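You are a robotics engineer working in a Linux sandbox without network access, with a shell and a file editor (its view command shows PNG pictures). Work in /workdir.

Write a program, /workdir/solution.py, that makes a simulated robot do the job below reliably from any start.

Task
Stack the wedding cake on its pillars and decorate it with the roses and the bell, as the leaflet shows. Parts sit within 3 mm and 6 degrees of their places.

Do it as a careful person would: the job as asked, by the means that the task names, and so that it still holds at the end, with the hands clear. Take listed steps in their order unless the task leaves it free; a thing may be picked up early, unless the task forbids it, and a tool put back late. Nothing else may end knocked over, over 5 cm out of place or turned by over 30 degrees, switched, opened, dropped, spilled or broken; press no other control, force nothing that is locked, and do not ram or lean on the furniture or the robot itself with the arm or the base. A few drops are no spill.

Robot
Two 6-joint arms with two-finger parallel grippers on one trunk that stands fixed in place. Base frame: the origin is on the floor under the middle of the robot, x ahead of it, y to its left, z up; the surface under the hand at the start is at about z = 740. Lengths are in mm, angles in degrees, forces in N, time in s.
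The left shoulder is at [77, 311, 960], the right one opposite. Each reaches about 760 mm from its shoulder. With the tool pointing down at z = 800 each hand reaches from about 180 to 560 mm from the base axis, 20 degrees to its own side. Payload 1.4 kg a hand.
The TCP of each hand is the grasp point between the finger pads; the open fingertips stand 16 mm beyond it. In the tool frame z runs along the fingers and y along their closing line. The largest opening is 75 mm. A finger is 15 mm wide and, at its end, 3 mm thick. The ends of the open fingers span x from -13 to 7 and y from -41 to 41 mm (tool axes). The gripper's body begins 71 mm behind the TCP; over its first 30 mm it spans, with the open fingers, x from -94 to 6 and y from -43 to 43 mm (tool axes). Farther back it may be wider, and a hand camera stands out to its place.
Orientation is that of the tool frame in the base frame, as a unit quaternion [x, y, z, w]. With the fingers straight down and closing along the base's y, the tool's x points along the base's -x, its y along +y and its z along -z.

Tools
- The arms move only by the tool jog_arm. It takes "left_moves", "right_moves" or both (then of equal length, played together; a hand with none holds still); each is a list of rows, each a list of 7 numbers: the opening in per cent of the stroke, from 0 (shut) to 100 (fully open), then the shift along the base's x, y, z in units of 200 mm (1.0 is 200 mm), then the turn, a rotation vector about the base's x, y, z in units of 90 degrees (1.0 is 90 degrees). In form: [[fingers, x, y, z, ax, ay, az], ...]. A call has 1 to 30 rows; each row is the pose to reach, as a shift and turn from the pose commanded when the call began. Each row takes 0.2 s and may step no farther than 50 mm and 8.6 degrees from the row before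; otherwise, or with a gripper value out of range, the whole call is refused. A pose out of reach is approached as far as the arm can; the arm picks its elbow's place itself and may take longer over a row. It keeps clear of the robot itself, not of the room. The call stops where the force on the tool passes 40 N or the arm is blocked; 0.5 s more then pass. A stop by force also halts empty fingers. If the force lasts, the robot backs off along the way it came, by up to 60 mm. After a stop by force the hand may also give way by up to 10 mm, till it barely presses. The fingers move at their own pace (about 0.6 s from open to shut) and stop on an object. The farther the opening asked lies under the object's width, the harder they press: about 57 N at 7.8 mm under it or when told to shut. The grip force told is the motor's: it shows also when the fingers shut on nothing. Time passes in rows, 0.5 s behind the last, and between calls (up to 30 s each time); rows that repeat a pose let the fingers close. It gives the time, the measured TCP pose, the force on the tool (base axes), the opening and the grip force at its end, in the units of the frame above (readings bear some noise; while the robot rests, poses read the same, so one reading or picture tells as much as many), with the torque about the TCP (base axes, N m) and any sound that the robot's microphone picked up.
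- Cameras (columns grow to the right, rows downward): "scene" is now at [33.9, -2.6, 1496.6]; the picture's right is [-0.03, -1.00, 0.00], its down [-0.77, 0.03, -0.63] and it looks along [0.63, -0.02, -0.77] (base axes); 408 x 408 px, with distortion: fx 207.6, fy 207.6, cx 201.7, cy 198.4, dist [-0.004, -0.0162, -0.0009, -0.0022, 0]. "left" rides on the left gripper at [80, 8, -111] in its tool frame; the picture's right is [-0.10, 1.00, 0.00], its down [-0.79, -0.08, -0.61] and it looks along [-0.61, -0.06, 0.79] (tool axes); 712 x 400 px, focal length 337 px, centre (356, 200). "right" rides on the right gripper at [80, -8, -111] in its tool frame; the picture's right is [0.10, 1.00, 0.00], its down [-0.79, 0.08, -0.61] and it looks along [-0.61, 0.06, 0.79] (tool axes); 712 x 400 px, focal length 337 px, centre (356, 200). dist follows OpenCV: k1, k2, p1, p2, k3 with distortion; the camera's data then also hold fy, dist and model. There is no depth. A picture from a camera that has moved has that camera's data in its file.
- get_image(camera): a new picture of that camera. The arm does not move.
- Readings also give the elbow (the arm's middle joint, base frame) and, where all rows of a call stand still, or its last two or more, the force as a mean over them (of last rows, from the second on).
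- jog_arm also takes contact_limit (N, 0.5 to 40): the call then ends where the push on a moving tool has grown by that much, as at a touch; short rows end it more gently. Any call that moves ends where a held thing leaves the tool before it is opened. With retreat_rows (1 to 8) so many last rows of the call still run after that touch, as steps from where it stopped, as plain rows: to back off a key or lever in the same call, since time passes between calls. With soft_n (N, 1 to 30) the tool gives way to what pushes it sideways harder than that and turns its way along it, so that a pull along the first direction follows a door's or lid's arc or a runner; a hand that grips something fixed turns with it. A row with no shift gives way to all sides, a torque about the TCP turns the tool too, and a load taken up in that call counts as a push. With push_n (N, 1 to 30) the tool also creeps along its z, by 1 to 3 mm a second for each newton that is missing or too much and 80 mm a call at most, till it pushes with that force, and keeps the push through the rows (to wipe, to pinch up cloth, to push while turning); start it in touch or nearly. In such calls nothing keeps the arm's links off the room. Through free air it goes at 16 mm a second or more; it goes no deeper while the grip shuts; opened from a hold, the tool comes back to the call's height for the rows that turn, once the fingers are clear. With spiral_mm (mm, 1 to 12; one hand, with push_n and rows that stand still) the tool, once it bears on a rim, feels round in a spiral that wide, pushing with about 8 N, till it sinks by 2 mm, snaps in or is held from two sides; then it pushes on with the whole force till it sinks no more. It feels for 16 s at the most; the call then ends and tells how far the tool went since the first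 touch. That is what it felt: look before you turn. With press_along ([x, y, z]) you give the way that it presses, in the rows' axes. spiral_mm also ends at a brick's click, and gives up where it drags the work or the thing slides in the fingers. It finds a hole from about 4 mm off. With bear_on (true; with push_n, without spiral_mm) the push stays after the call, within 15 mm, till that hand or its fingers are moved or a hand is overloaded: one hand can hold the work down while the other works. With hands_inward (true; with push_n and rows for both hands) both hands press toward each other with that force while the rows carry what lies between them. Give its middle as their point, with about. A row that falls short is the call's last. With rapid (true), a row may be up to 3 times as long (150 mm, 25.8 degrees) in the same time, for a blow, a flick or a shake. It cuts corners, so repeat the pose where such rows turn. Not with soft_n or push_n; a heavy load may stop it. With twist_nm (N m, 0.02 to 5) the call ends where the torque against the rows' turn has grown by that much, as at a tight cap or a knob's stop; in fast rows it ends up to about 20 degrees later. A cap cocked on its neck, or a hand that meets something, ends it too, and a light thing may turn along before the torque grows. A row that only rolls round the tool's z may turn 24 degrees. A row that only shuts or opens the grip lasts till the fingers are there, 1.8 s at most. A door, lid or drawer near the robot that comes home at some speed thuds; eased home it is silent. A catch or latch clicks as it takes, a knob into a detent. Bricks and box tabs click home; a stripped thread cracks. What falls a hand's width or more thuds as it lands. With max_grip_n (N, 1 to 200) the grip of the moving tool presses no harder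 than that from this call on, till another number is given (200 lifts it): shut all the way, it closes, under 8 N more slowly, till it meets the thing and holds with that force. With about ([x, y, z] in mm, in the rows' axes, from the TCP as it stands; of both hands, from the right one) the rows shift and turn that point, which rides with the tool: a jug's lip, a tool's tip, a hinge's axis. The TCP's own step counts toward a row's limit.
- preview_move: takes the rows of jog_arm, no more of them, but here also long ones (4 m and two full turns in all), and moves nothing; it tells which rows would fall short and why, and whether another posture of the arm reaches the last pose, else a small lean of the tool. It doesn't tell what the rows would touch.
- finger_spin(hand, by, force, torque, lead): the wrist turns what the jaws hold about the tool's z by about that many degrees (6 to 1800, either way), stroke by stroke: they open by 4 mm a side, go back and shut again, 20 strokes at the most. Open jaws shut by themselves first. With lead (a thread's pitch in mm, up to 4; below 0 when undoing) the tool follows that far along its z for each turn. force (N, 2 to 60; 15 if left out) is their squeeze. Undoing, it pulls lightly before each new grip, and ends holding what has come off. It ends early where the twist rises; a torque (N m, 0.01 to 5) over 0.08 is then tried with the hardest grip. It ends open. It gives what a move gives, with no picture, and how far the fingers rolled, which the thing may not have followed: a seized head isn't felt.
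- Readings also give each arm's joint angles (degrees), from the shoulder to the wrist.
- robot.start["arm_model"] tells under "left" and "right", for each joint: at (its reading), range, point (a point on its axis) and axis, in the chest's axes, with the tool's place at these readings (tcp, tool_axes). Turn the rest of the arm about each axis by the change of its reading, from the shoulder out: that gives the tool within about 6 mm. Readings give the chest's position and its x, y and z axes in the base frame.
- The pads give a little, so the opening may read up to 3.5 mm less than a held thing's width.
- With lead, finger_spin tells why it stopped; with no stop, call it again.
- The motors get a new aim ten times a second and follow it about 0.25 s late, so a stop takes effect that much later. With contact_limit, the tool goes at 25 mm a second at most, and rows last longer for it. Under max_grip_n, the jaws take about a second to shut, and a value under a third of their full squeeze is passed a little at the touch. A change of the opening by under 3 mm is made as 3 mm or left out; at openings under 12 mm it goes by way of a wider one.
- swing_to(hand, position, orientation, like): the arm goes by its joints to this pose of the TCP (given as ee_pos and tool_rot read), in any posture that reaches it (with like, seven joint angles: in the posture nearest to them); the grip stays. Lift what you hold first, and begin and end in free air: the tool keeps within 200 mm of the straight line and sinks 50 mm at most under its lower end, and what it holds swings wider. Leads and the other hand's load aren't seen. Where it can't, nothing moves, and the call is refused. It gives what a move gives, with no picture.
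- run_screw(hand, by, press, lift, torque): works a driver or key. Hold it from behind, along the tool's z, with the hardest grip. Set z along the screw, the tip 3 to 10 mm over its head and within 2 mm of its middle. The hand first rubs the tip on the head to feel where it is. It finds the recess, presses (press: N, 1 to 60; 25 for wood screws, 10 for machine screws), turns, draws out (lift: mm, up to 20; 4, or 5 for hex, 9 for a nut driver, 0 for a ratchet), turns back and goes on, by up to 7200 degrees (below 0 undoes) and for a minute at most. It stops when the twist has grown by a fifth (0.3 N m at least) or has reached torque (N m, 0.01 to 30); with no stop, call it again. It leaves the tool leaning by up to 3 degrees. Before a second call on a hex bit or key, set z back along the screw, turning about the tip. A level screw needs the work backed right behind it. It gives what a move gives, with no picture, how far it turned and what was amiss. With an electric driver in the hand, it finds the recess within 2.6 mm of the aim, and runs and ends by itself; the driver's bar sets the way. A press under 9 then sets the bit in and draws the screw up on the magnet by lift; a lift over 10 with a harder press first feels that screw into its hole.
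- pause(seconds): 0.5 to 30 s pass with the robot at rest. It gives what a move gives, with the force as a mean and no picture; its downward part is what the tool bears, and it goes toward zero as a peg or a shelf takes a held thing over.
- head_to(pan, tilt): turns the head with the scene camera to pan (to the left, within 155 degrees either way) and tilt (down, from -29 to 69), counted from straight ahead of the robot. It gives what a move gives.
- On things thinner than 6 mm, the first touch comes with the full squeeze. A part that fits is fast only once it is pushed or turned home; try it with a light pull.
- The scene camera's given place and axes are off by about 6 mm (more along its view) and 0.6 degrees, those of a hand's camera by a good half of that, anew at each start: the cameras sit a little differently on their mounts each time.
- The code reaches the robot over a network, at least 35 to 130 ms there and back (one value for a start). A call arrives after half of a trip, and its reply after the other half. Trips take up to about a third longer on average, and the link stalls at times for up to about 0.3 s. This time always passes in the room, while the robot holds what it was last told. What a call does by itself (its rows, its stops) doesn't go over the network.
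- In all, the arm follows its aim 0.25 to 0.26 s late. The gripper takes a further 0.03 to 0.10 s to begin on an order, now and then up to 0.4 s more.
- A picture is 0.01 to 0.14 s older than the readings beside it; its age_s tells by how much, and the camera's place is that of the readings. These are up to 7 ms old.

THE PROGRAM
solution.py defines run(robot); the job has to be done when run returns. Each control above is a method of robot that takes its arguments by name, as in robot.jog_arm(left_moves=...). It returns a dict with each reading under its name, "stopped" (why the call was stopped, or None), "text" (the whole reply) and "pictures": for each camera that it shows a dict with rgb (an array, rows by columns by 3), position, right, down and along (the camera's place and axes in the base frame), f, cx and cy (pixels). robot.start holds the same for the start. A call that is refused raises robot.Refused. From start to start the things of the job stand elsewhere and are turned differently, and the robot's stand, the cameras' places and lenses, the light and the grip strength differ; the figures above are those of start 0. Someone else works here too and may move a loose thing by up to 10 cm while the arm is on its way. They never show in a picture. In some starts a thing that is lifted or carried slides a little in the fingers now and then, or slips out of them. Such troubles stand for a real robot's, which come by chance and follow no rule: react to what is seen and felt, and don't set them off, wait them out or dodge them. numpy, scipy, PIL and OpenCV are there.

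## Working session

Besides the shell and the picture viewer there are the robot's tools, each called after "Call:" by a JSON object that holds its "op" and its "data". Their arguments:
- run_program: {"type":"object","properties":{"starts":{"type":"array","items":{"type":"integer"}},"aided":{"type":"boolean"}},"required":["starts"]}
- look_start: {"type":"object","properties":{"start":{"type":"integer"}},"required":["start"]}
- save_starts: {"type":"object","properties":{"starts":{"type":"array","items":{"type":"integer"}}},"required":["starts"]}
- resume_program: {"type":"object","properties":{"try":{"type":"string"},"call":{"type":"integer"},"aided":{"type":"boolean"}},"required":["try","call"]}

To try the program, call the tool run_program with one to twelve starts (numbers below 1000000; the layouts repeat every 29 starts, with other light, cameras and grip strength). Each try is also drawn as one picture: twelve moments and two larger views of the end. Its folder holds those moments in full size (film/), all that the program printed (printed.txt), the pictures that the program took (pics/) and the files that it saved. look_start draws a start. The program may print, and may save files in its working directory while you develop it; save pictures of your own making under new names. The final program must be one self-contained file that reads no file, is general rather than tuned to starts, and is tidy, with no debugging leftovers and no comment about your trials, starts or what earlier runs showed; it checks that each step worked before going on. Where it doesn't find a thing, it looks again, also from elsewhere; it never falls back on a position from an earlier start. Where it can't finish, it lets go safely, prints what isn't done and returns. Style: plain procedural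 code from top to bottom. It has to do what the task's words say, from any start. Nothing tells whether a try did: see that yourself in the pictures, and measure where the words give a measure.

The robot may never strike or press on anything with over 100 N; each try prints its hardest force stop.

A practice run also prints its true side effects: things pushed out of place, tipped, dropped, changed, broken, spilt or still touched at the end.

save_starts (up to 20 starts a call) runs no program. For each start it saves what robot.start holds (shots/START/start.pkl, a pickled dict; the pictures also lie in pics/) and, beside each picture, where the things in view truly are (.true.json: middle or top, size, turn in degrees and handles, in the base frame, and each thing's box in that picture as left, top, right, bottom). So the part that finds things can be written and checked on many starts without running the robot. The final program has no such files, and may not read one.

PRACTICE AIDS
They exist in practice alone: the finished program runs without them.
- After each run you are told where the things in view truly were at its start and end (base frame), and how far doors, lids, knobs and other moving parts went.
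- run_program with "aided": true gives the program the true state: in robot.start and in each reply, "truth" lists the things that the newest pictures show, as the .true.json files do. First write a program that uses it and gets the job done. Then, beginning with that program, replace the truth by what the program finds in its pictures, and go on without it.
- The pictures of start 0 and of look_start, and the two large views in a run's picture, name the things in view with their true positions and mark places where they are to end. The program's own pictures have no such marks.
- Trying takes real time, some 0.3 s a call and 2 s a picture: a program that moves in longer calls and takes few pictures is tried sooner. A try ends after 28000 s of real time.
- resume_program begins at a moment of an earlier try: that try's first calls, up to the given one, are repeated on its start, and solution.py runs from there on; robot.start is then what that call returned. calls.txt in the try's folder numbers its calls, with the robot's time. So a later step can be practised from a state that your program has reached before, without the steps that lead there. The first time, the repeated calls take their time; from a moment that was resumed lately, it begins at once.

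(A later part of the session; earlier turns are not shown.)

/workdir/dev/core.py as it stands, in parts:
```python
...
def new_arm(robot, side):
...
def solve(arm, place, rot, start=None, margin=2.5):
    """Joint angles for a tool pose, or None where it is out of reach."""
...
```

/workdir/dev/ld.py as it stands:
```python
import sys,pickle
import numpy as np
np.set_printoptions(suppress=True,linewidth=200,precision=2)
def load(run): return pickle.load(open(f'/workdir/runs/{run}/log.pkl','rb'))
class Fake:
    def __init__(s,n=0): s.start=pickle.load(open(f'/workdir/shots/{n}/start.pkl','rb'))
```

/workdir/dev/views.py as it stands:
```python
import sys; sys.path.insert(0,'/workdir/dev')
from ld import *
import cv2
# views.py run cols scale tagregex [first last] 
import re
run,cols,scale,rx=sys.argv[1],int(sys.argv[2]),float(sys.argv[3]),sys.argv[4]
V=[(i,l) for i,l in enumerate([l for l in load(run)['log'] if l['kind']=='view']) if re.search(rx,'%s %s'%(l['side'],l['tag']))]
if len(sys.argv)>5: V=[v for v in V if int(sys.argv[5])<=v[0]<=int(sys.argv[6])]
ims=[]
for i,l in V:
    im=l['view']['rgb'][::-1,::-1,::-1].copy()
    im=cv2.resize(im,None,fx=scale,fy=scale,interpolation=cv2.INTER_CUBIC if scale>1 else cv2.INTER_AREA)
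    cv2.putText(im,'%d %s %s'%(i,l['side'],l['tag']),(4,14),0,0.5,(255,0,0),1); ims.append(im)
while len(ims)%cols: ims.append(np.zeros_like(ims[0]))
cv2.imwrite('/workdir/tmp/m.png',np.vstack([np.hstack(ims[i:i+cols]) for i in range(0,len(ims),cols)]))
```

View /workdir/start0/pics/000_scene.png

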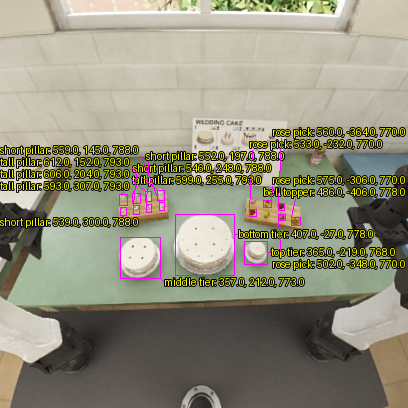

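```bash
cd /workdir; ls runs runs/016_start0 runs/016_start0/film; cat solution.py | tail -60; python3 -c "
import json
print(json.dumps(json.load(open('shots/0/pics/000_scene.true.json')))[:6000])"
```

```text
runs:
002_start1
003_start0
004_start1
004_start2
004_start29
004_start3
004_start30
004_start4
004_start5
004_start6
004_start7
004_start8
005_start0
005_start29
006_start0
007_start0
008_start0
009_start0
010_start0
011_start0
012_start0
013_start0
014_start0
015_start0
016_start0

runs/016_start0:
calls.txt
film
film.png
log.pkl
pics
printed.txt
solution.py

runs/016_start0/film:
00_44s.png
01_49s.png
02_54s.png
03_54s.png
04_56s.png
05_59s.png
06_62s.png
07_83s.png
08_83s.png
09_83s.png
10_86s.png
11_86s.png
    MARKS[name] = copy.deepcopy(dict(call=CALLS[0], L=dict(L, robot=None), R=dict(R, robot=None), state=state))
    print('MARK', name, CALLS[0])
def restore(robot):
    m = pickle.loads(base64.b64decode(STATE))
    m['L']['robot'] = m['R']['robot'] = robot
    CALLS[0] = m['call']
    return m['L'], m['R'], m['state']
def save(**k):
    pickle.dump(dict(log=LOG, marks=MARKS, **k), open('log.pkl', 'wb'))
def show(arm, t=''):
    p, r = true_pose(arm)
    print(t, arm['side'], 'true', p.round(1), 'lag', (arm['read'][0] - arm['aim'][0]).round(1), np.degrees(turn_of(arm['read'][1] @ arm['aim'][1].T)).round(1), 'F', arm['force'], 'w', arm['width'], 'q', np.degrees(arm['q']).round())
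def truth(robot, camera='scene'):
    return robot.get_image(camera=camera).get('truth')
def thing(robot, name, camera='scene'):
    r = [t for t in truth(robot, camera) if t['name'] == name]
    return r[0] if r else None
def dev_start(robot):
    L, R = new_arm(robot, 'left'), new_arm(robot, 'right')
    travel(R, [300, -400, 980], attitude(0, 10))
    for _ in range(3):
        t = thing(robot, 'bottom tier')
        r = calibrate([R, L], np.array(t['centre'][:2]), t['yaw'] + 90)
        if r: return L, R, r[0], r[1]
def tr(arm, p, a, tag=None):
    try:
        travel(arm, p, a); show(arm)
        if tag: return look(arm, tag)
    except Failed as e: print(e)
def run(robot):
    try: experiment(Counted(robot))
    finally: save()
STATE=b'gASVZQ4AAAAAAAB9lCiMBGNhbGyUSyeMAUyUfZQojAVyb2JvdJROjARzaWRllIwEbGVmdJSMBHNpZ26USwGMBHplcm+UjBZudW1weS5fY29yZS5tdWx0aWFycmF5lIwMX3JlY29uc3RydWN0lJOUjAVudW1weZSMB25kYXJyYXmUk5RLAIWUQwFilIeUUpQoSwFLBoWUaAyMBWR0eXBllJOUjAJmOJSJiIeUUpQoSwOMATyUTk5OSv////9K/////0sAdJRiiUMw1+VOMa7C4b/TkP3wqgK3P4xPSU0vZ/s/bWCdEwJG9T/8Q7EfdFX5PwZiZw8auuG/lHSUYowFcmFuZ2WUaAtoDksAhZRoEIeUUpQoSwFLBksChpRoGIlDYMqFr6spqgTAf6hjd8UnCEAumDEfAZP4v/EopB3VeQBAOZ1SokbfoT/08uyRQm8IQC6YMR8Bk/i/LpgxHwGT+D85nVKiRt+hP6Piujl+2ghA8SikHdV5AMDxKKQd1XkAQJR0lGKMBnBvaW50c5RoC2gOSwCFlGgQh5RSlChLAUsGSwOGlGgYiUOQzczMzMwMTkAAAAAAAMByQJqZmZmZuYxAZmZmZmZGU0AAAAAAAGhzQM3MzMzMAI5AMzMzMzNTWEAAAAAAADB0QAAAAAAAHJNAmpmZmZl5c0BmZmZmZn58QGZmZmZmJJNAzczMzMycdUCamZmZmdF9QAAAAAAA/pFAzczMzMyEc0BmZmZmZo58QJqZmZmZb5FAlHSUYowEYXhlc5RoC2gOSwCFlGgQh5RSlChLAUsGSwOGlGgYiUOQAAAAAAAAAAAAAAAAAAAAAAAAAAAAAPC/dXodfw7d4L9NBPjlLDLrPwAAAAAAAAAAdXodfw7d4L9NBPjlLDLrPwAAAAAAAAAAdXodfw7d4L9NBPjlLDLrPwAAAAAAAAAAInH0Ejwy6z+GJCAyRtzgP2R3fSk0QIM/gfGmIeLvVr/W3QOjjxOQv4fXTHr7/u8/lHSUYowDdGNwlGgLaA5LAIWUaBCHlFKUKEsBSwOFlGgYiUMYZ2ZmZmbGcEBmZmZmZq58QGdmZmZmxo5AlHSUYowEdG9vbJRoC2gOSwCFlGgQh5RSlChLAUsDSwOGlGgYiUNIYxCA5fz/77/Ak0CSFZBQv19bBqmpzlY/PPv3meUzUL+vEBR8/P7vP4HWDRW+E5A/7KMVyIIQV7+J9lQjYBOQP+YcZ3r7/u+/lHSUYowFbW91bnSUaAtoDksAhZRoEIeUUpQoSwFLA4WUaBiJQxgAAAAAACBUQJqZmZmZmR9AZmZmZmbGW8CUdJRijAptb3VudF9heGVzlGgLaA5LAIWUaBCHlFKUKEsBSwNLA4aUaBiJQ0j8lF8Gku+4v5hyFDUlMOm/FW4Ta1h9479LcdaNC9nvP+juzhNntLO/c61uLBKQrr/dFfy0TOIbPzQsC2tAleO/dmNc6uZO6T+UdJRijARsZW5zlGgLaA5LAIWUaBCHlFKUKEsBSwOFlGgYiUMYWo9q8Q+eUkD3pZwYVqkjQC9jKQSbB1rAlHSUYowGZXJyb3JzlGgLaA5LAIWUaBCHlFKUKEsBSw+FlGgYiUN4W/qtpgtF5r9OEempZjjJP71HJ7Py+NO/Cp5q3vPg5D+N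z3THZUzSvy27cDKzFvM/cT2Mo7XUV7vqgTIGVICtP+lp6+VCMIO/NptnZZad2T97sFVtX3rePzeSZTFuldk/CKFl9Oroxb87gAblqA61P+URv41TB6W/lHSUYowHb3BlbmluZ5RLS4wEcmVhZJRoC2gOSwCFlGgQh5RSlChLAUsDhZRoFYwCZjiUiYiHlFKUKEsDaBlOTk5K/////0r/////SwB0lGKJQxiamZmZmdl2QDMzMzMz03JAZmZmZma2h0CUdJRiaAtoDksAhZRoEIeUUpQoSwFLA0sDhpRoZIlDSMJyhq0a9qY/JECLPLr37z+AXjfpDlhmP1RcUmikAeg/fj+yeN1RoL+sbSyvViLlv/JwT7MpHOW/aF4KPVg2oD+MvEB0JQfov5R0lGKGlIwBcZRoC2gOSwCFlGgQh5RSlChLAUsGhZRoZIlDMBonF5K/FdC/qg90m6Lg4j8+YW5UeMgAQLQawuAjOeU/C82kznYJ7D9gJAm6ig3/v5R0lGKMBXdpZHRolEdAUsAAAAAAAIwFZm9yY2WUaAtoDksAhZRoEIeUUpQoSwFLA4WUaGSJQxhmZmZmZmbmP5qZmZmZmfE/mpmZmZmZ6T+UdJRijANhaW2UaAtoDksAhZRoEIeUUpQoSwFLA4WUaGSJQxjPE1ZY8L92QNDCnvpAqnJAFO5cuv2qh0CUdJRiaAtoDksAhZRoEIeUUpQoSwFLA0sDhpRoZIlDSBkpNTSTbqQ/U2MSvXL57z8tPGOL+MJkP6wU9X7x4uc/+0rmevPMnL+FqZzBZUblv8K9RSd1QeW/3Q+S8/IanT9Y4FZOP+fnv5R0lGKGlHWMAVKUfZQoaAROaAWMBXJpZ2h0lGgHSv////9oCGgLaA5LAIWUaBCHlFKUKEsBSwaFlGgYiUMwnA7gyi5u47+hoNGjnya0P1RzfSypn/s/q7Bo5pE69T8kVnADTk75P/Oct4x0XuO/lHSUYmgdaAtoDksAhZRoEIeUUpQoSwFLBksChpRoGIlDYMqFr6spqgTAf6hjd8UnCEAumDEfAZP4v/EopB3VeQBAOZ1SokbfoT/08uyRQm8IQC6YMR8Bk/i/LpgxHwGT+D85nVKiRt+hP6Piujl+2ghA8SikHdV5AMDxKKQd1XkAQJR0lGJoJGgLaA5LAIWUaBCHlFKUKEsBSwZLA4aUaBiJQ5DNzMzMzAxOQAAAAAAAwHLAmpmZmZm5jEAAAAAAACBTQGZmZmZmdnPAzczMzMwAjkBmZmZmZmZXQDMzMzMzM3TAMzMzMzMdk0DNzMzMzMxyQJqZmZmZMX3AzczMzMwik0DNzMzMzNx0QJqZmZmZoX7AZmZmZmb8kUBnZmZmZtZyQJqZmZmZQX3AmpmZmZltkUCUdJRiaCtoC2gOSwCFlGgQh5RSlChLAUsGSwOGlGgYiUOQAAAAAAAAAAAAAAAAAAAAAAAAAAAAAPA/e6fq24ZB4j8XWGSLE0jqPwAAAAAAAAAAe6fq24ZB4j8XWGSLE0jqPwAAAAAAAAAAe6fq24ZB4j8XWGSLE0jqPwAAAAAAAAAALB3ELsRH6r9kjV67T0HiP17TA0jsqIO/TTYrW0raWz8KyidrSkmNv1pRYYkm/++/lHSUYmgyaAtoDksAhZRoEIeUUpQoSwFLA4WUaBiJQxiamZmZmRlwQGZmZmZmXn3AMzMzMzPDjkCUdJRiaDloC2gOSwCFlGgQh5RSlChLAUsDSwOGlGgYiUNIb2tFL/n/77/rohR3t1NfPxKP1yHxoFs/A/dJBMHtXj9snljIJf/vP278J7QfSo2/R1L2dOYSXL/xdao0bkiNv5HCm4km/++/lHSUYmhAaAtoDksAhZRoEIeUUpQoSwFLA4WUaBiJQxgAAAAAACBUQJqZmZmZmR/AZmZmZmbGW8CUdJRiaEdoC2gOSwCFlGgQh5RSlChLAUsDSwOGlGgYiUNI/JRfBpLvuD+YchQ1JTDpvxVuE2tYfeO/S3HWjQvZ7z/o7s4TZ7SzP3OtbiwSkK4/3RX8tEziG780LAtrQJXjv3ZjXOrmTuk/lHSUYmhOaAtoDksAhZRoEIeUUpQoSwFLA4WUaBiJQxhLzDoQMF5VQF8s9BXXjCPASDFYe/9EXMCUdJRiaFVoC2gOSwCFlGgQh5RSlChLAUsPhZRoGIlDeOJUXWO8t7c/d5J4kUJc4b9h4ktyt0m/P2d3fHTqu+O/O52g/SZj6j96e8uSoGv6PwCwRnIwXqm7RIr8olausT+RsfYHaJdwv3l10AOwp9Y/93e6F45Z4j+4j2NFqJfZPx9rlDbd8cY/+iosiP7qt79lD78R3LWwP5R0lGJoXEtLaF1oC2gOSwCFlGgQh5RSlChLAUsDhZRoZIlDGAAAAAAAkHNAAAAA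AADwYEAzMzMzM7OHQJR0lGJoC2gOSwCFlGgQh5RSlChLAUsDSwOGlGhkiUNI8e/COQ+3179ThbXL06zrv4LeA5alrdU/6d7Mgrer5L9wEcKFaBDgP4z6X+UfZ+I/y+p8OF9b5b9A9/Dbk113v9rE3O1e1Oe/lHSUYoaUaG9oC2gOSwCFlGgQh5RSlChLAUsGhZRoZIlDMI2F7BssuvA/fbyv5rSE6D95Z16mscT9PyI4kpl8esu/yQjGjEcw+T/1YbcDcZhsv5R0lGJodkdAUsAAAAAAAGh3aAtoDksAhZRoEIeUUpQoSwFLA4WUaGSJQxjNzMzMzMz0v5qZmZmZmQHAzczMzMzM/D+UdJRiaH5oC2gOSwCFlGgQh5RSlChLAUsDhZRoZIlDGOY/UBTBnHNAoMsaal8VYUB6Y0YKaauHQJR0lGJoC2gOSwCFlGgQh5RSlChLAUsDSwOGlGhkiUNITvtSXHqk178OGUQwUZ/rv6RCUkUpBtY/TlPvhpmU5L93H0Y1QifgP4WhuEYHbeI/u/PCesd25b93mHfyr6GBv58A0WJ3u+e/lHSUYoaUdYwFc3RhdGWUfZQojAFjlGgLaA5LAIWUaBCHlFKUKEsBSwOFlGgYiUMYNifvygFHdkCIKHJ7DfpqQAAAAAAAAAAAlHSUYowCY3mUaAmMBnNjYWxhcpSTlGgVjAJmOJSJiIeUUpQoSwNoGU5OTkr/////Sv////9LAHSUYkMII6GCnienCcCUhpRSlIwEY2FrZZRoC2gOSwCFlGgQh5RSlChLAUsDhZRoGIlDGLbbmc0WjHlA4cegR0/hOsAAAAAAAISJQJR0lGKMA3lhd5Ro/Gj/Qwisufja26Ttv5SGlFKUdXUu'
def cradle(c,z,h,p,inward=np.zeros(3)):
    r=attitude(h,p)
    return np.r_[c[:2],z]-61.5*spin(h)[:,0]-r@[-7,0,11.]+inward,r
def both(arms,goals,step):
    paths=[]
    G=[to_reading(a,*g)[:2] for a,g in zip(arms,goals)]
    n=max(len(line(a['aim'],g,step)) for a,g in zip(arms,G))
    for a,(p1,r1) in zip(arms,G):
        p0,r0=a['aim']; sw=turn_of(r1@r0.T)
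        paths.append([(p0+(p1-p0)*min(k,n)/n,turn(sw*min(k,n)/n)@r0) for k in range(1,n+2)])
    play_together(arms,paths)
    for a in arms: show(a)
def experiment(robot):
    L,R,S=restore(robot); c=np.array([357,213.,0])
    def T(): 
        t=thing(robot,'middle tier'); print('   tier',t and (t['centre'],t['yaw'],t['tilt']))
    hl,hr,p=-90,58,42
    u=spin((hl+180+hr)/2)[:,0]
    def G(c,z,k,d=0): return [cradle(c,z,hl+d,p,-k*spin(d)@u),cradle(c,z,hr+d,p,k*spin(d)@u)]
    both([L,R],G(c,752,0),3); T()
    def go(rows,**k):
        r=robot.jog_arm(left_moves=rows,right_moves=rows,**k); take_reading(L,r); take_reading(R,r)
        print(r['text'].split('time_s')[0], r['stopped'],'t',r['time_s'],true_pose(L)[0],L['force'],true_pose(R)[0],R['force'],np.degrees(turn_of(L['read'][1]@L['aim'][1].T)),np.degrees(turn_of(R['read'][1]@R['aim'][1].T))); T()
    go([[100,0,0,0,0,0,0]]*8,hands_inward=True,push_n=10); look(L,'in'); look(R,'in')
    go([[100,0,0,k*4/200,0,0,0] for k in range(1,11)],hands_inward=True,push_n=10); look(L,'up'); look(R,'up')
    robot.pause(seconds=20); T(); look(L,'wait'); look(R,'wait')
    go([[100,0,0,k*8/200,0,0,0] for k in range(1,11)],hands_inward=True,push_n=10)
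{"time_s": 0.0, "things": [{"name": "bottom tier", "centre": [407.0, -27.0, 778.0], "size": [236.0, 236.0, 77.0], "yaw": -91.0, "tilt": 0, "foot_top_z": [740.0, 817.0], "box": [175, 214, 234, 275]}, {"name": "middle tier", "centre": [357.0, 212.0, 773.0], "size": [144.0, 144.0, 66.0], "yaw": -93.0, "tilt": 0, "foot_top_z": [740.0, 806.0], "box": [120, 237, 160, 278]}, {"name": "top tier", "centre": [365.0, -219.0, 768.0], "size": [84.0, 84.0, 56.0], "yaw": -110.0, "tilt": 0, "foot_top_z": [740.0, 796.0], "box": [244, 241, 267, 264]}, {"name": "bell topper", "centre": [486.0, -406.0, 778.0], "size": [34.0, 34.0, 61.0], "yaw": -105.0, "tilt": 0, "foot_top_z": [748.0, 809.0], "box": [291, 217, 300, 225]}, {"name": "tall pillar", "centre": [593.0, 307.0, 793.0], "size": [20.0, 19.0, 94.0], "yaw": -83.0, "tilt": 0, "foot_top_z": [746.0, 840.0], "box": [119, 194, 127, 205]}, {"name": "short pillar", "centre": [539.0, 300.0, 788.0], "size": [20.0, 19.0, 63.0], "yaw": -83.0, "tilt": 0, "foot_top_z": [757.0, 820.0], "box": [120, 207, 126, 215]}, {"name": "tall pillar", "centre": [599.0, 255.0, 793.0], "size": [20.0, 19.0, 94.0], "yaw": -83.0, "tilt": 0, "foot_top_z": [746.0, 840.0], "box": [132, 193, 140, 203]}, {"name": "short pillar", "centre": [546.0, 248.0, 788.0], "size": [20.0, 19.0, 63.0], "yaw": -83.0, "tilt": 0, "foot_top_z": [757.0, 820.0], "box": [133, 205, 139, 214]}, {"name": "tall pillar", "centre": [606.0, 204.0, 793.0], "size": [20.0, 19.0, 94.0], "yaw": -83.0, "tilt": 0, "foot_top_z": [746.0, 840.0], "box": [145, 191, 151, 201]}, {"name": "short pillar", "centre": [552.0, 197.0, 788.0], "size": [20.0, 19.0, 63.0], "yaw": -83.0, "tilt": 0, "foot_top_z": [757.0, 820.0], "box": [146, 204, 151, 212]}, {"name": "tall pillar", "centre": [612.0, 152.0, 793.0], "size": [20.0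, 19.0, 94.0], "yaw": -83.0, "tilt": 0, "foot_top_z": [746.0, 840.0], "box": [157, 190, 164, 200]}, {"name": "short pillar", "centre": [559.0, 145.0, 788.0], "size": [20.0, 19.0, 63.0], "yaw": -83.0, "tilt": 0, "foot_top_z": [757.0, 820.0], "box": [159, 202, 164, 210]}, {"name": "rose pick", "centre": [575.0, -306.0, 770.0], "size": [29.0, 29.0, 45.0], "yaw": -105.0, "tilt": 0, "foot_top_z": [748.0, 793.0], "box": [263, 200, 271, 207]}, {"name": "rose pick", "centre": [502.0, -348.0, 770.0], "size": [29.0, 29.0, 45.0], "yaw": -105.0, "tilt": 0, "foot_top_z": [748.0, 793.0], "box": [278, 214, 285, 220]}, {"name": "rose pick", "centre": [533.0, -232.0, 770.0], "size": [29.0, 29.0, 45.0], "yaw": -105.0, "tilt": 0, "foot_top_z": [748.0, 793.0], "box": [249, 209, 256, 216]}, {"name": "rose pick", "centre": [560.0, -364.0, 770.0], "size": [29.0, 29.0, 45.0], "yaw": -105.0, "tilt": 0, "foot_top_z": [748.0, 793.0], "box": [278, 203, 284, 210]}]}
```

```bash
cd /workdir; python3 dev/views.py 008_start0 3 0.75 . 10 25; python3 - <<'E'
import sys; sys.path.insert(0,'dev')
from ld import *
V=[l for l in load('008_start0')['log'] if l['kind']=='view']
for i,l in enumerate(V[10:],10): print(i,l['side'],l['tag'],l['width'],l['view']['tool'][0],l['view']['tool'][1][:,2])
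E
```

```text
10 left rack 40.0 [590.81 257.07 891.54] [ 0.43 -0.   -0.9 ]
11 left rack 40.0 [599.92 256.57 853.08] [ 0.43 -0.   -0.9 ]
12 left rack 40.0 [600.67 256.74 836.07] [ 0.43 -0.   -0.9 ]
13 left grip 18.2 [599.75 256.52 832.26] [ 0.42 -0.   -0.91]
14 left held 18.2 [599.97 256.77 897.77] [ 0.42 -0.   -0.91]
15 left held 18.2 [401.33 121.33 957.34] [ 0.36 -0.21 -0.91]
16 right side 75.0 [398.63 -22.75 970.18] [ 0.    0.7  -0.71]
17 right side 75.0 [421.12  19.25 934.07] [ 0.01  0.82 -0.57]
18 right side 75.0 [330.69  19.94 998.88] [ 0.44  0.63 -0.64]
19 right roses 47.9 [ 500.96 -347.2   831.46] [ 0.17 -0.   -0.99]
20 right roses 47.9 [ 502.43 -347.66  794.22] [ 0.18 -0.   -0.98]
21 right grip 26.0 [ 501.58 -347.33  791.36] [ 0.17 -0.   -0.98]
22 right held 26.0 [ 500.36 -347.15  855.69] [ 0.16 -0.   -0.99]
23 right held 26.0 [399.64 -20.19 895.65] [ 0.16  0.   -0.99]
24 left side 17.9 [398.13 142.08 969.29] [ 0.18 -0.68 -0.71]
25 left side 17.9 [370.57 132.31 959.4 ] [ 0.37 -0.67 -0.65]
```

View /workdir/tmp/m.png

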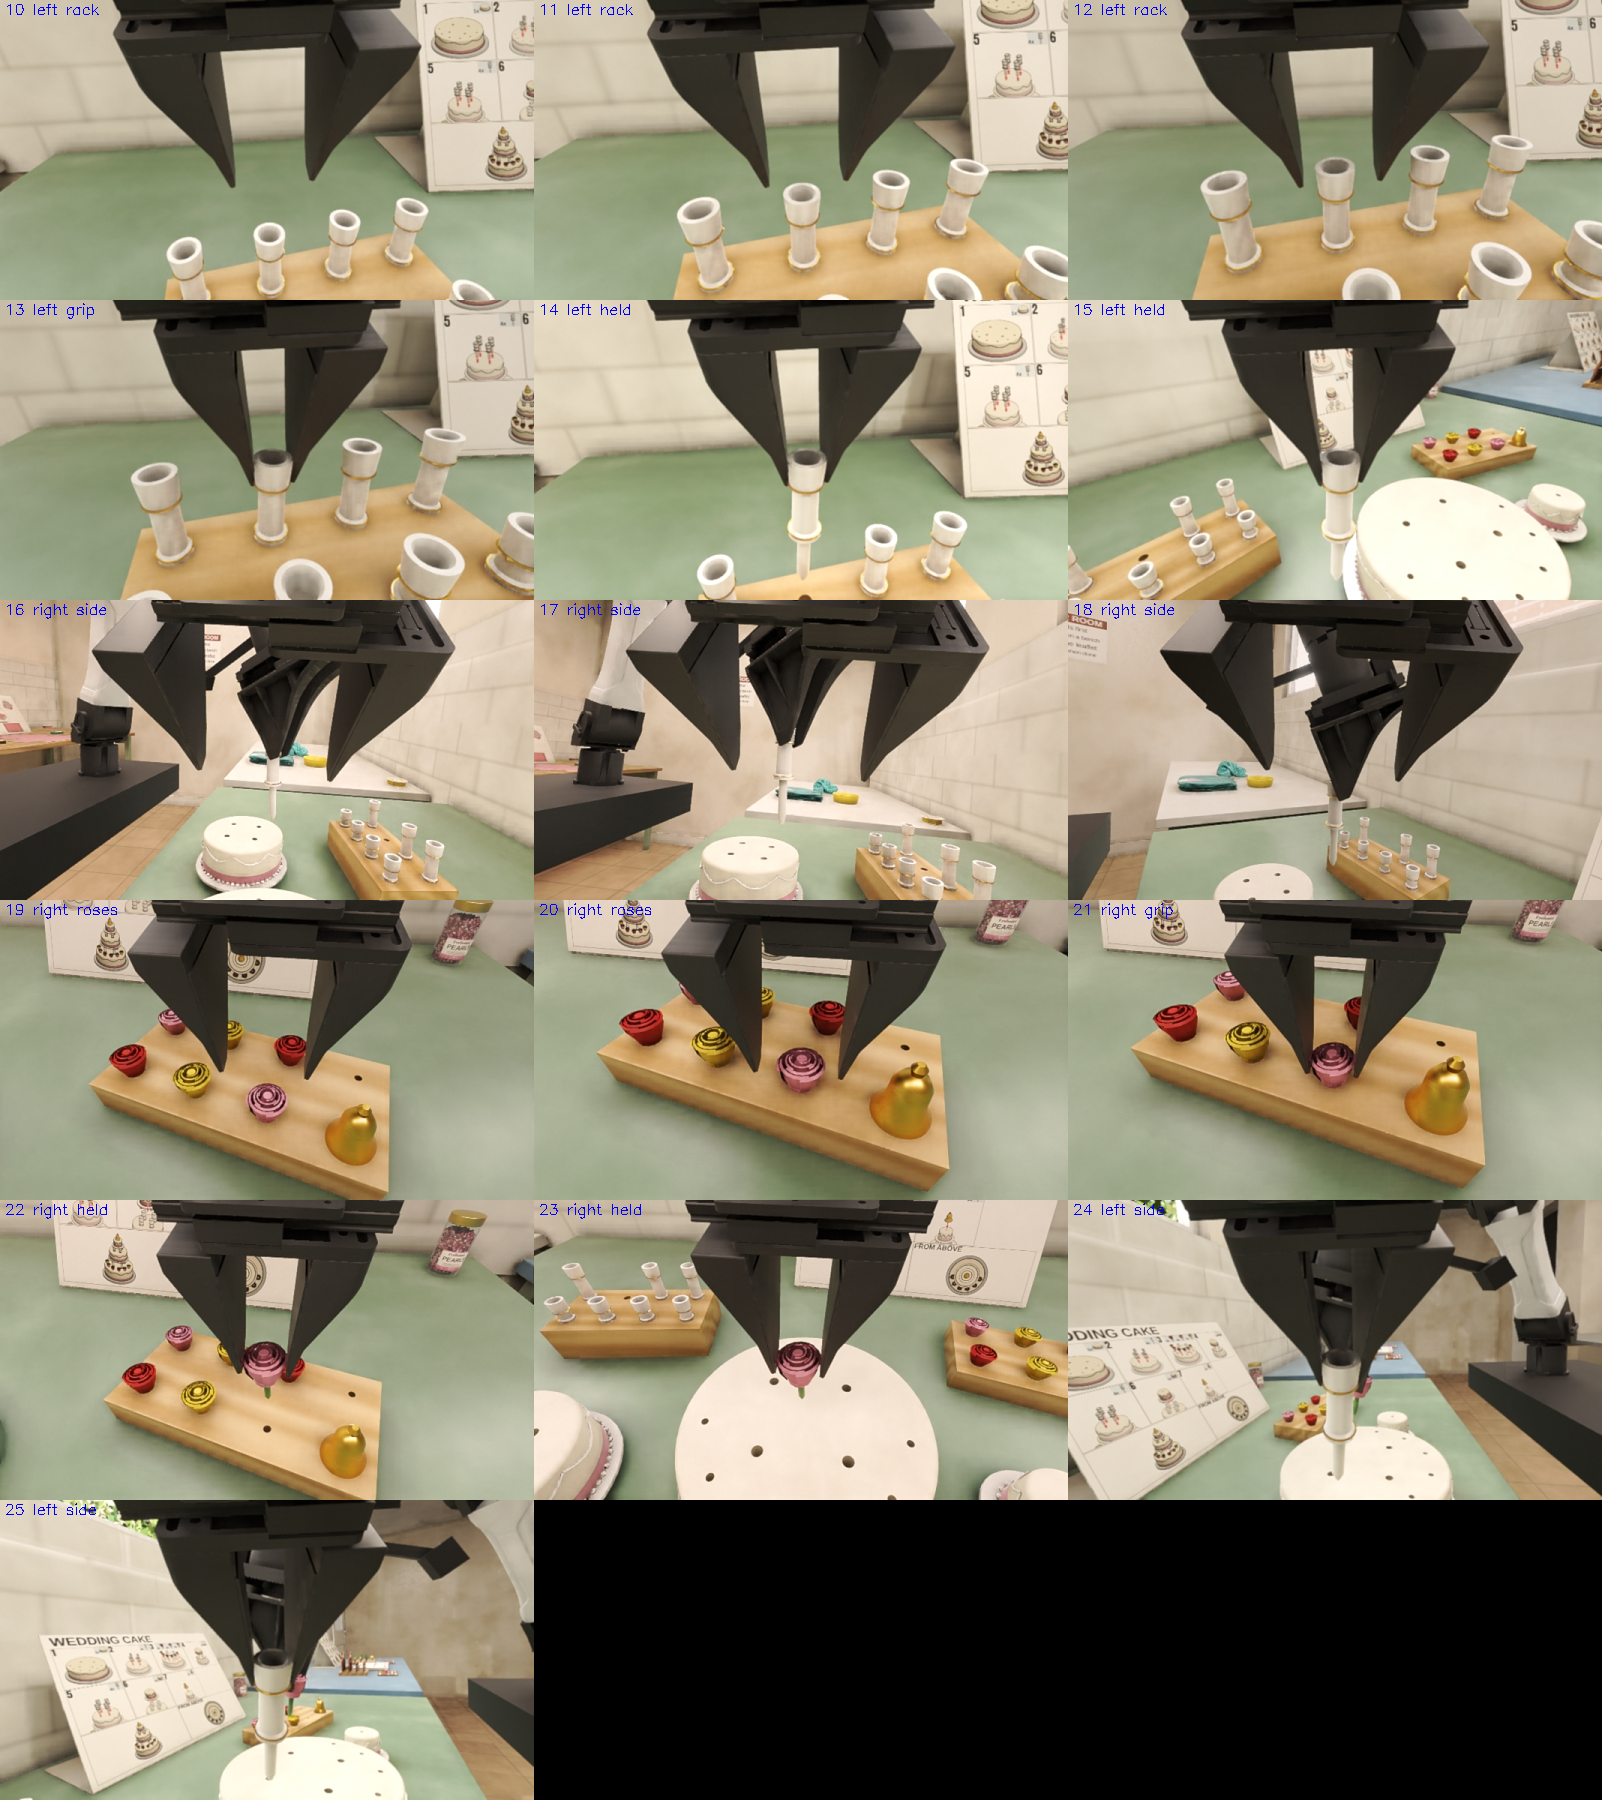

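```bash
cd /workdir; cat > tmp/a.py <<'E'
import sys; sys.path.insert(0,'/workdir/dev')
from geo import *
for run,n in (('008_start0',0),('004_start3',3)):
  try: lg=load(run)['log']
  except Exception as e: print(e); continue
  A={'left':new_arm(Fake(n),'left'),'right':new_arm(Fake(n),'right')}
  last={}
  for l in lg:
    if l.get('kind')!='play': continue
    a=A[l['side']]
    qr=solve(a,*l['read'],l['q'],margin=-5); qa=solve(a,*l['aim'],l['q'],margin=-5)
    if qr is None or qa is None: continue
    d=np.degrees(qa-last.get(l['side'],qa)); last[l['side']]=qa
    print(l['side'][0],'dq',np.round(d,1),'\tlag',np.degrees(qa-qr).round(2),'\tmodel',np.degrees(qr-l['q']).round(2))
E
python3 tmp/a.py
```

```text
r dq [0. 0. 0. 0. 0. 0.] 	lag [ 0.01 -0.02 -0.01 -0.05 -0.37 -0.09] 	model [ 0.03 -0.12  0.12 -0.09  0.02  0.03]
r dq [0. 0. 0. 0. 0. 0.] 	lag [ 0.01 -0.02 -0.01 -0.05 -0.37 -0.09] 	model [ 0.03 -0.12  0.12 -0.09  0.02  0.03]
r dq [ 50.6  21.6 -18.3  -5.6  -6.1 -18.7] 	lag [ 0.08  0.07  0.02 -0.23 -0.35 -0.31] 	model [ 0.01  0.1  -0.05  0.07 -0.03 -0.02]
r dq [ -2.1  -7.9  28.1 -33.3  -8.2   5.8] 	lag [ 0.01 -0.4   0.44 -0.38 -0.1   0.31] 	model [-0.04 -0.01  0.03 -0.02  0.01 -0.03]
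r dq [ 11.9  14.3 -30.3  30.7  19.5  42.8] 	lag [ 0.21  0.53 -0.67  0.51  0.43  0.46] 	model [-0.05 -0.02  0.06 -0.04 -0.07 -0.03]
r dq [  5.6  -0.8  10.6 -13.   11.   34.3] 	lag [ 0.19 -0.26  0.3  -0.43  0.29  0.08] 	model [-0.04  0.05  0.01 -0.01 -0.01  0.03]
r dq [-6.  -1.3 -5.  16.5 -8.6 10.4] 	lag [-0.24 -0.38 -0.12  0.07 -0.34  0.17] 	model [-0.   -0.04  0.13 -0.07  0.06 -0.01]
r dq [-45.3 -29.8  18.5   4.4  -5.2 -60.1] 	lag [-0.1  -0.23  0.04  0.33 -0.08 -0.22] 	model [-0.02  0.01  0.1  -0.01  0.02 -0.  ]
l dq [0. 0. 0. 0. 0. 0.] 	lag [-0.01 -0.02  0.02 -0.   -0.   -0.01] 	model [-0.   -0.01  0.14 -0.1   0.02  0.01]
l dq [ 67.7  20.3 -19.6 -13.4  -9.1  -1.5] 	lag [ 0.21  0.36 -0.23 -0.26  0.    0.01] 	model [-0.    0.01  0.01  0.09  0.02  0.01]
l dq [ -1.2  -9.1  30.7 -35.7  -6.3   6.3] 	lag [-0.1  -0.38  0.66 -0.6  -0.24  0.51] 	model [ 0.09  0.08 -0.01  0.05  0.15  0.05]
l dq [  9.8  17.7 -37.1  36.3  17.2  41.1] 	lag [ 0.23  0.59 -0.58  0.38  0.43  0.38] 	model [-0.02  0.1  -0.07  0.07 -0.03  0.02]
l dq [  5.2  -0.6  10.2 -11.8  11.2  34. ] 	lag [ 0.24 -0.22  0.5  -0.39  0.36  0.4 ] 	model [ 0.05 -0.06  0.1  -0.05  0.03 -0.03]
l dq [-5.3 -2.  -3.6 15.1 -9.4 11.1] 	lag [-0.18 -0.37 -0.14  0.09 -0.27  0.34] 	model [ 0.   -0.07  0.11 -0.07  0.07  0.09]
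l dq [-51.1 -38.   30.9  -0.1  -5.5 -65.9] 	lag [-0.2  -0.45  0.35  0.01 -0.11 -0.19] 	model [-0.02 -0.06  0.08  0.01  0.04  0.08]
l dq [-0. -0.  0. -0.  0. -0.] 	lag [-0.24 -0.45  0.35  0.01 -0.11 -0.11] 	model [ 0.01 -0.06 -0.02  0.01 -0.06 -0.  ]
l dq [ 12.6  54.3 -52.4 -18.    3.6  10.1] 	lag [ 0.15  0.37 -0.27  0.17  0.08  0.22] 	model [-0.03 -0.05  0.16 -0.13  0.05 -0.06]
l dq [-0.1  3.8  2.2 -6.  -0.  -0.1] 	lag [ 0.11  0.34  0.11 -0.19  0.17  0.15] 	model [ 0.03 -0.01 -0.14  0.12 -0.08 -0.08]
l dq [-0.   0.9  2.5 -3.4  0.  -0. ] 	lag [ 0.13  0.36  0.29 -0.25  0.15  0.06] 	model [ 0.01  0.06 -0.11  0.08 -0.05  0.01]
l dq [ 0.  0. -0.  0. -0.  0.] 	lag [ 0.15  0.13 -0.17  0.19  0.2   0.18] 	model [-0.01  0.08 -0.05  0.04 -0.11 -0.11]
l dq [ -0.   -1.3 -13.6  14.9  -0.    0. ] 	lag [ 0.1  -0.04 -0.81  0.63  0.09  0.15] 	model [ 0.04 -0.04  0.17 -0.09  0.    0.02]
l dq [ 22.7 -40.5  49.7  -8.9  -3.1  -6.6] 	lag [ 0.12 -0.51  0.25 -0.17 -0.05 -0.05] 	model [-0.01  0.   -0.02 -0.01  0.03  0.08]
r dq [ 0. -0.  0. -0.  0. -0.] 	lag [-0.08 -0.23 -0.01  0.26 -0.09 -0.19] 	model [-0.05  0.01  0.05  0.05  0.03 -0.03]
r dq [ 36.3  25.7 -19.8 -21.8 -37.8 -46.2] 	lag [ 0.21  0.25 -0.2  -0.61 -0.25 -0.07] 	model [-0.03 -0.02 -0.02  0.07 -0.07 -0.05]
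r dq [  0.5   6.    6.3 -21.7  -7.2   6.5] 	lag [ 0.1   0.4   0.31 -0.51 -0.22  0.45] 	model [-0.03  0.   -0.06  0.09 -0.   -0.05]
r dq [ 18.1 -26.4  17.   -4.6  40.1  40.3] 	lag [ 0.17 -0.17 -0.14  0.19  0.27  0.12] 	model [ 0.01  0.03  0.08 -0.05  0.03 -0.02]
r dq [-41.2  29.9 -27.4  37.6   6.4  11.3] 	lag [-0.07  0.45 -0.54  0.36  0.28  0.33] 	model [-0.06 -0.03  0.08 -0.06 -0.08 -0.04]
r dq [-0.  0. -0.  0. -0. -0.] 	lag [-0.1   0.42 -0.48  0.32  0.14  0.08] 	model [-0.03 -0.01  0.02 -0.01  0.06  0.01]
r dq [-13.1  15.6  -9.5  -6.3  -2.3 -12.9] 	lag [-0.13  0.1   0.08 -0.44 -0.31 -0.36] 	model [ 0.04  0.05 -0.02  0.04  0.04 -0.01]
r dq [-0.   3.4  3.6 -7.  -0.   0. ] 	lag [-0.06  0.45  0.14 -0.39 -0.26 -0.42] 	model [-0.03 -0.02  0.02  0.02 -0.02  0.05]
r dq [ 0.  0. -0.  0.  0. -0.] 	lag [-0.07  0.23 -0.16 -0.01 -0.13 -0.1 ] 	model [-0.01 -0.    0.01 -0.06 -0.04  0.03]
r dq [ 0.  -5.1 -7.6 12.7  0.  -0. ] 	lag [-0.05 -0.24 -0.63  0.35 -0.08 -0.07] 	model [-0.04 -0.06  0.02 -0.02 -0.09 -0.  ]
l dq [-32.5 -11.7  12.8   0.9 -39.  -54.3] 	lag [-0.26  0.05 -0.06 -0.03 -0.36 -0.28] 	model [ 0.06 -0.22  0.22 -0.17 -0.01  0.12]
r dq [44.3 -2.7 -4.7  9.5  7.2 43.8] 	lag [ 0.24 -0.47 -0.26  0.28  0.65  0.38] 	model [-0.01 -0.02 -0.01  0.    0.02 -0.05]
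r dq [ 6.3 -1.2 -6.6  1.1  7.8  4.9] 	lag [ 0.3  -0.43 -0.32  0.12  0.43  0.11] 	model [ 0.02  0.    0.12 -0.09 -0.11  0.06]
l dq [18.3  5.9 -3.6 -4.8  1.4  3.9] 	lag [ 0.22  0.36 -0.47 -0.14  0.23  0.26] 	model [ 0.01  0.05 -0.08  0.12 -0.02 -0.1 ]
l dq [  4.4 -13.9  20.4 -22.6   7.5  22.3] 	lag [ 0.45 -0.27  0.36 -0.68  0.52  0.58] 	model [ 0.04 -0.11  0.14 -0.19  0.13  0.08]
```

```bash
cd /workdir; python3 dev/views.py 016_start0 2 1 . ; cat runs/016_start0/printed.txt | cut -c1-400
```

```text
 left true [356.3 289.4 753.6] lag [-0.7  2.3 -1.8] [ 0.4  0.4 -0.1] F [ 1.   2.6 -1.3] w 75.0 q [ -12.   33.  123.   35.   50. -108.]
 right true [317.8 148.6 756.4] lag [ 0.  -1.5  0.9] [0.  0.3 0.1] F [-2.3 -5.3  1.6] w 75.0 q [ 60.  46. 102. -10.  91.   0.]
   tier ([358.0, 211.0, 773.0], -93.0, 0)
 None t 58.5 [356.12 284.64 753.91] [2.7 7.7 0.4] [320.1  151.42 756.  ] [ -7.4 -16.6   8.7] [ 2.79 -0.34  0.83] [-3.42  1.81 -0.58]
   tier ([361.0, 211.0, 773.0], -93.0, 0)
 None t 61.8 [361.56 277.78 784.52] [ 3.6 10.1 -4.2] [325.49 148.76 768.35] [ -3.6 -10.6   2. ] [ 7.48 -3.13  1.5 ] [-8.85  3.47 -3.08]
   tier ([367.0, 205.0, 791.0], -93.0, 9)
   tier ([367.0, 205.0, 791.0], -92.0, 9)
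 None t 86.0 [366.67 278.47 858.99] [ 3.2 13.8 -8.5] [326.92 147.27 835.77] [ -4.5 -15.5   1.6] [13.1  -5.99  2.54] [-14.75   6.07  -3.11]
   tier ([372.0, 208.0, 859.0], -92.0, 13)
```

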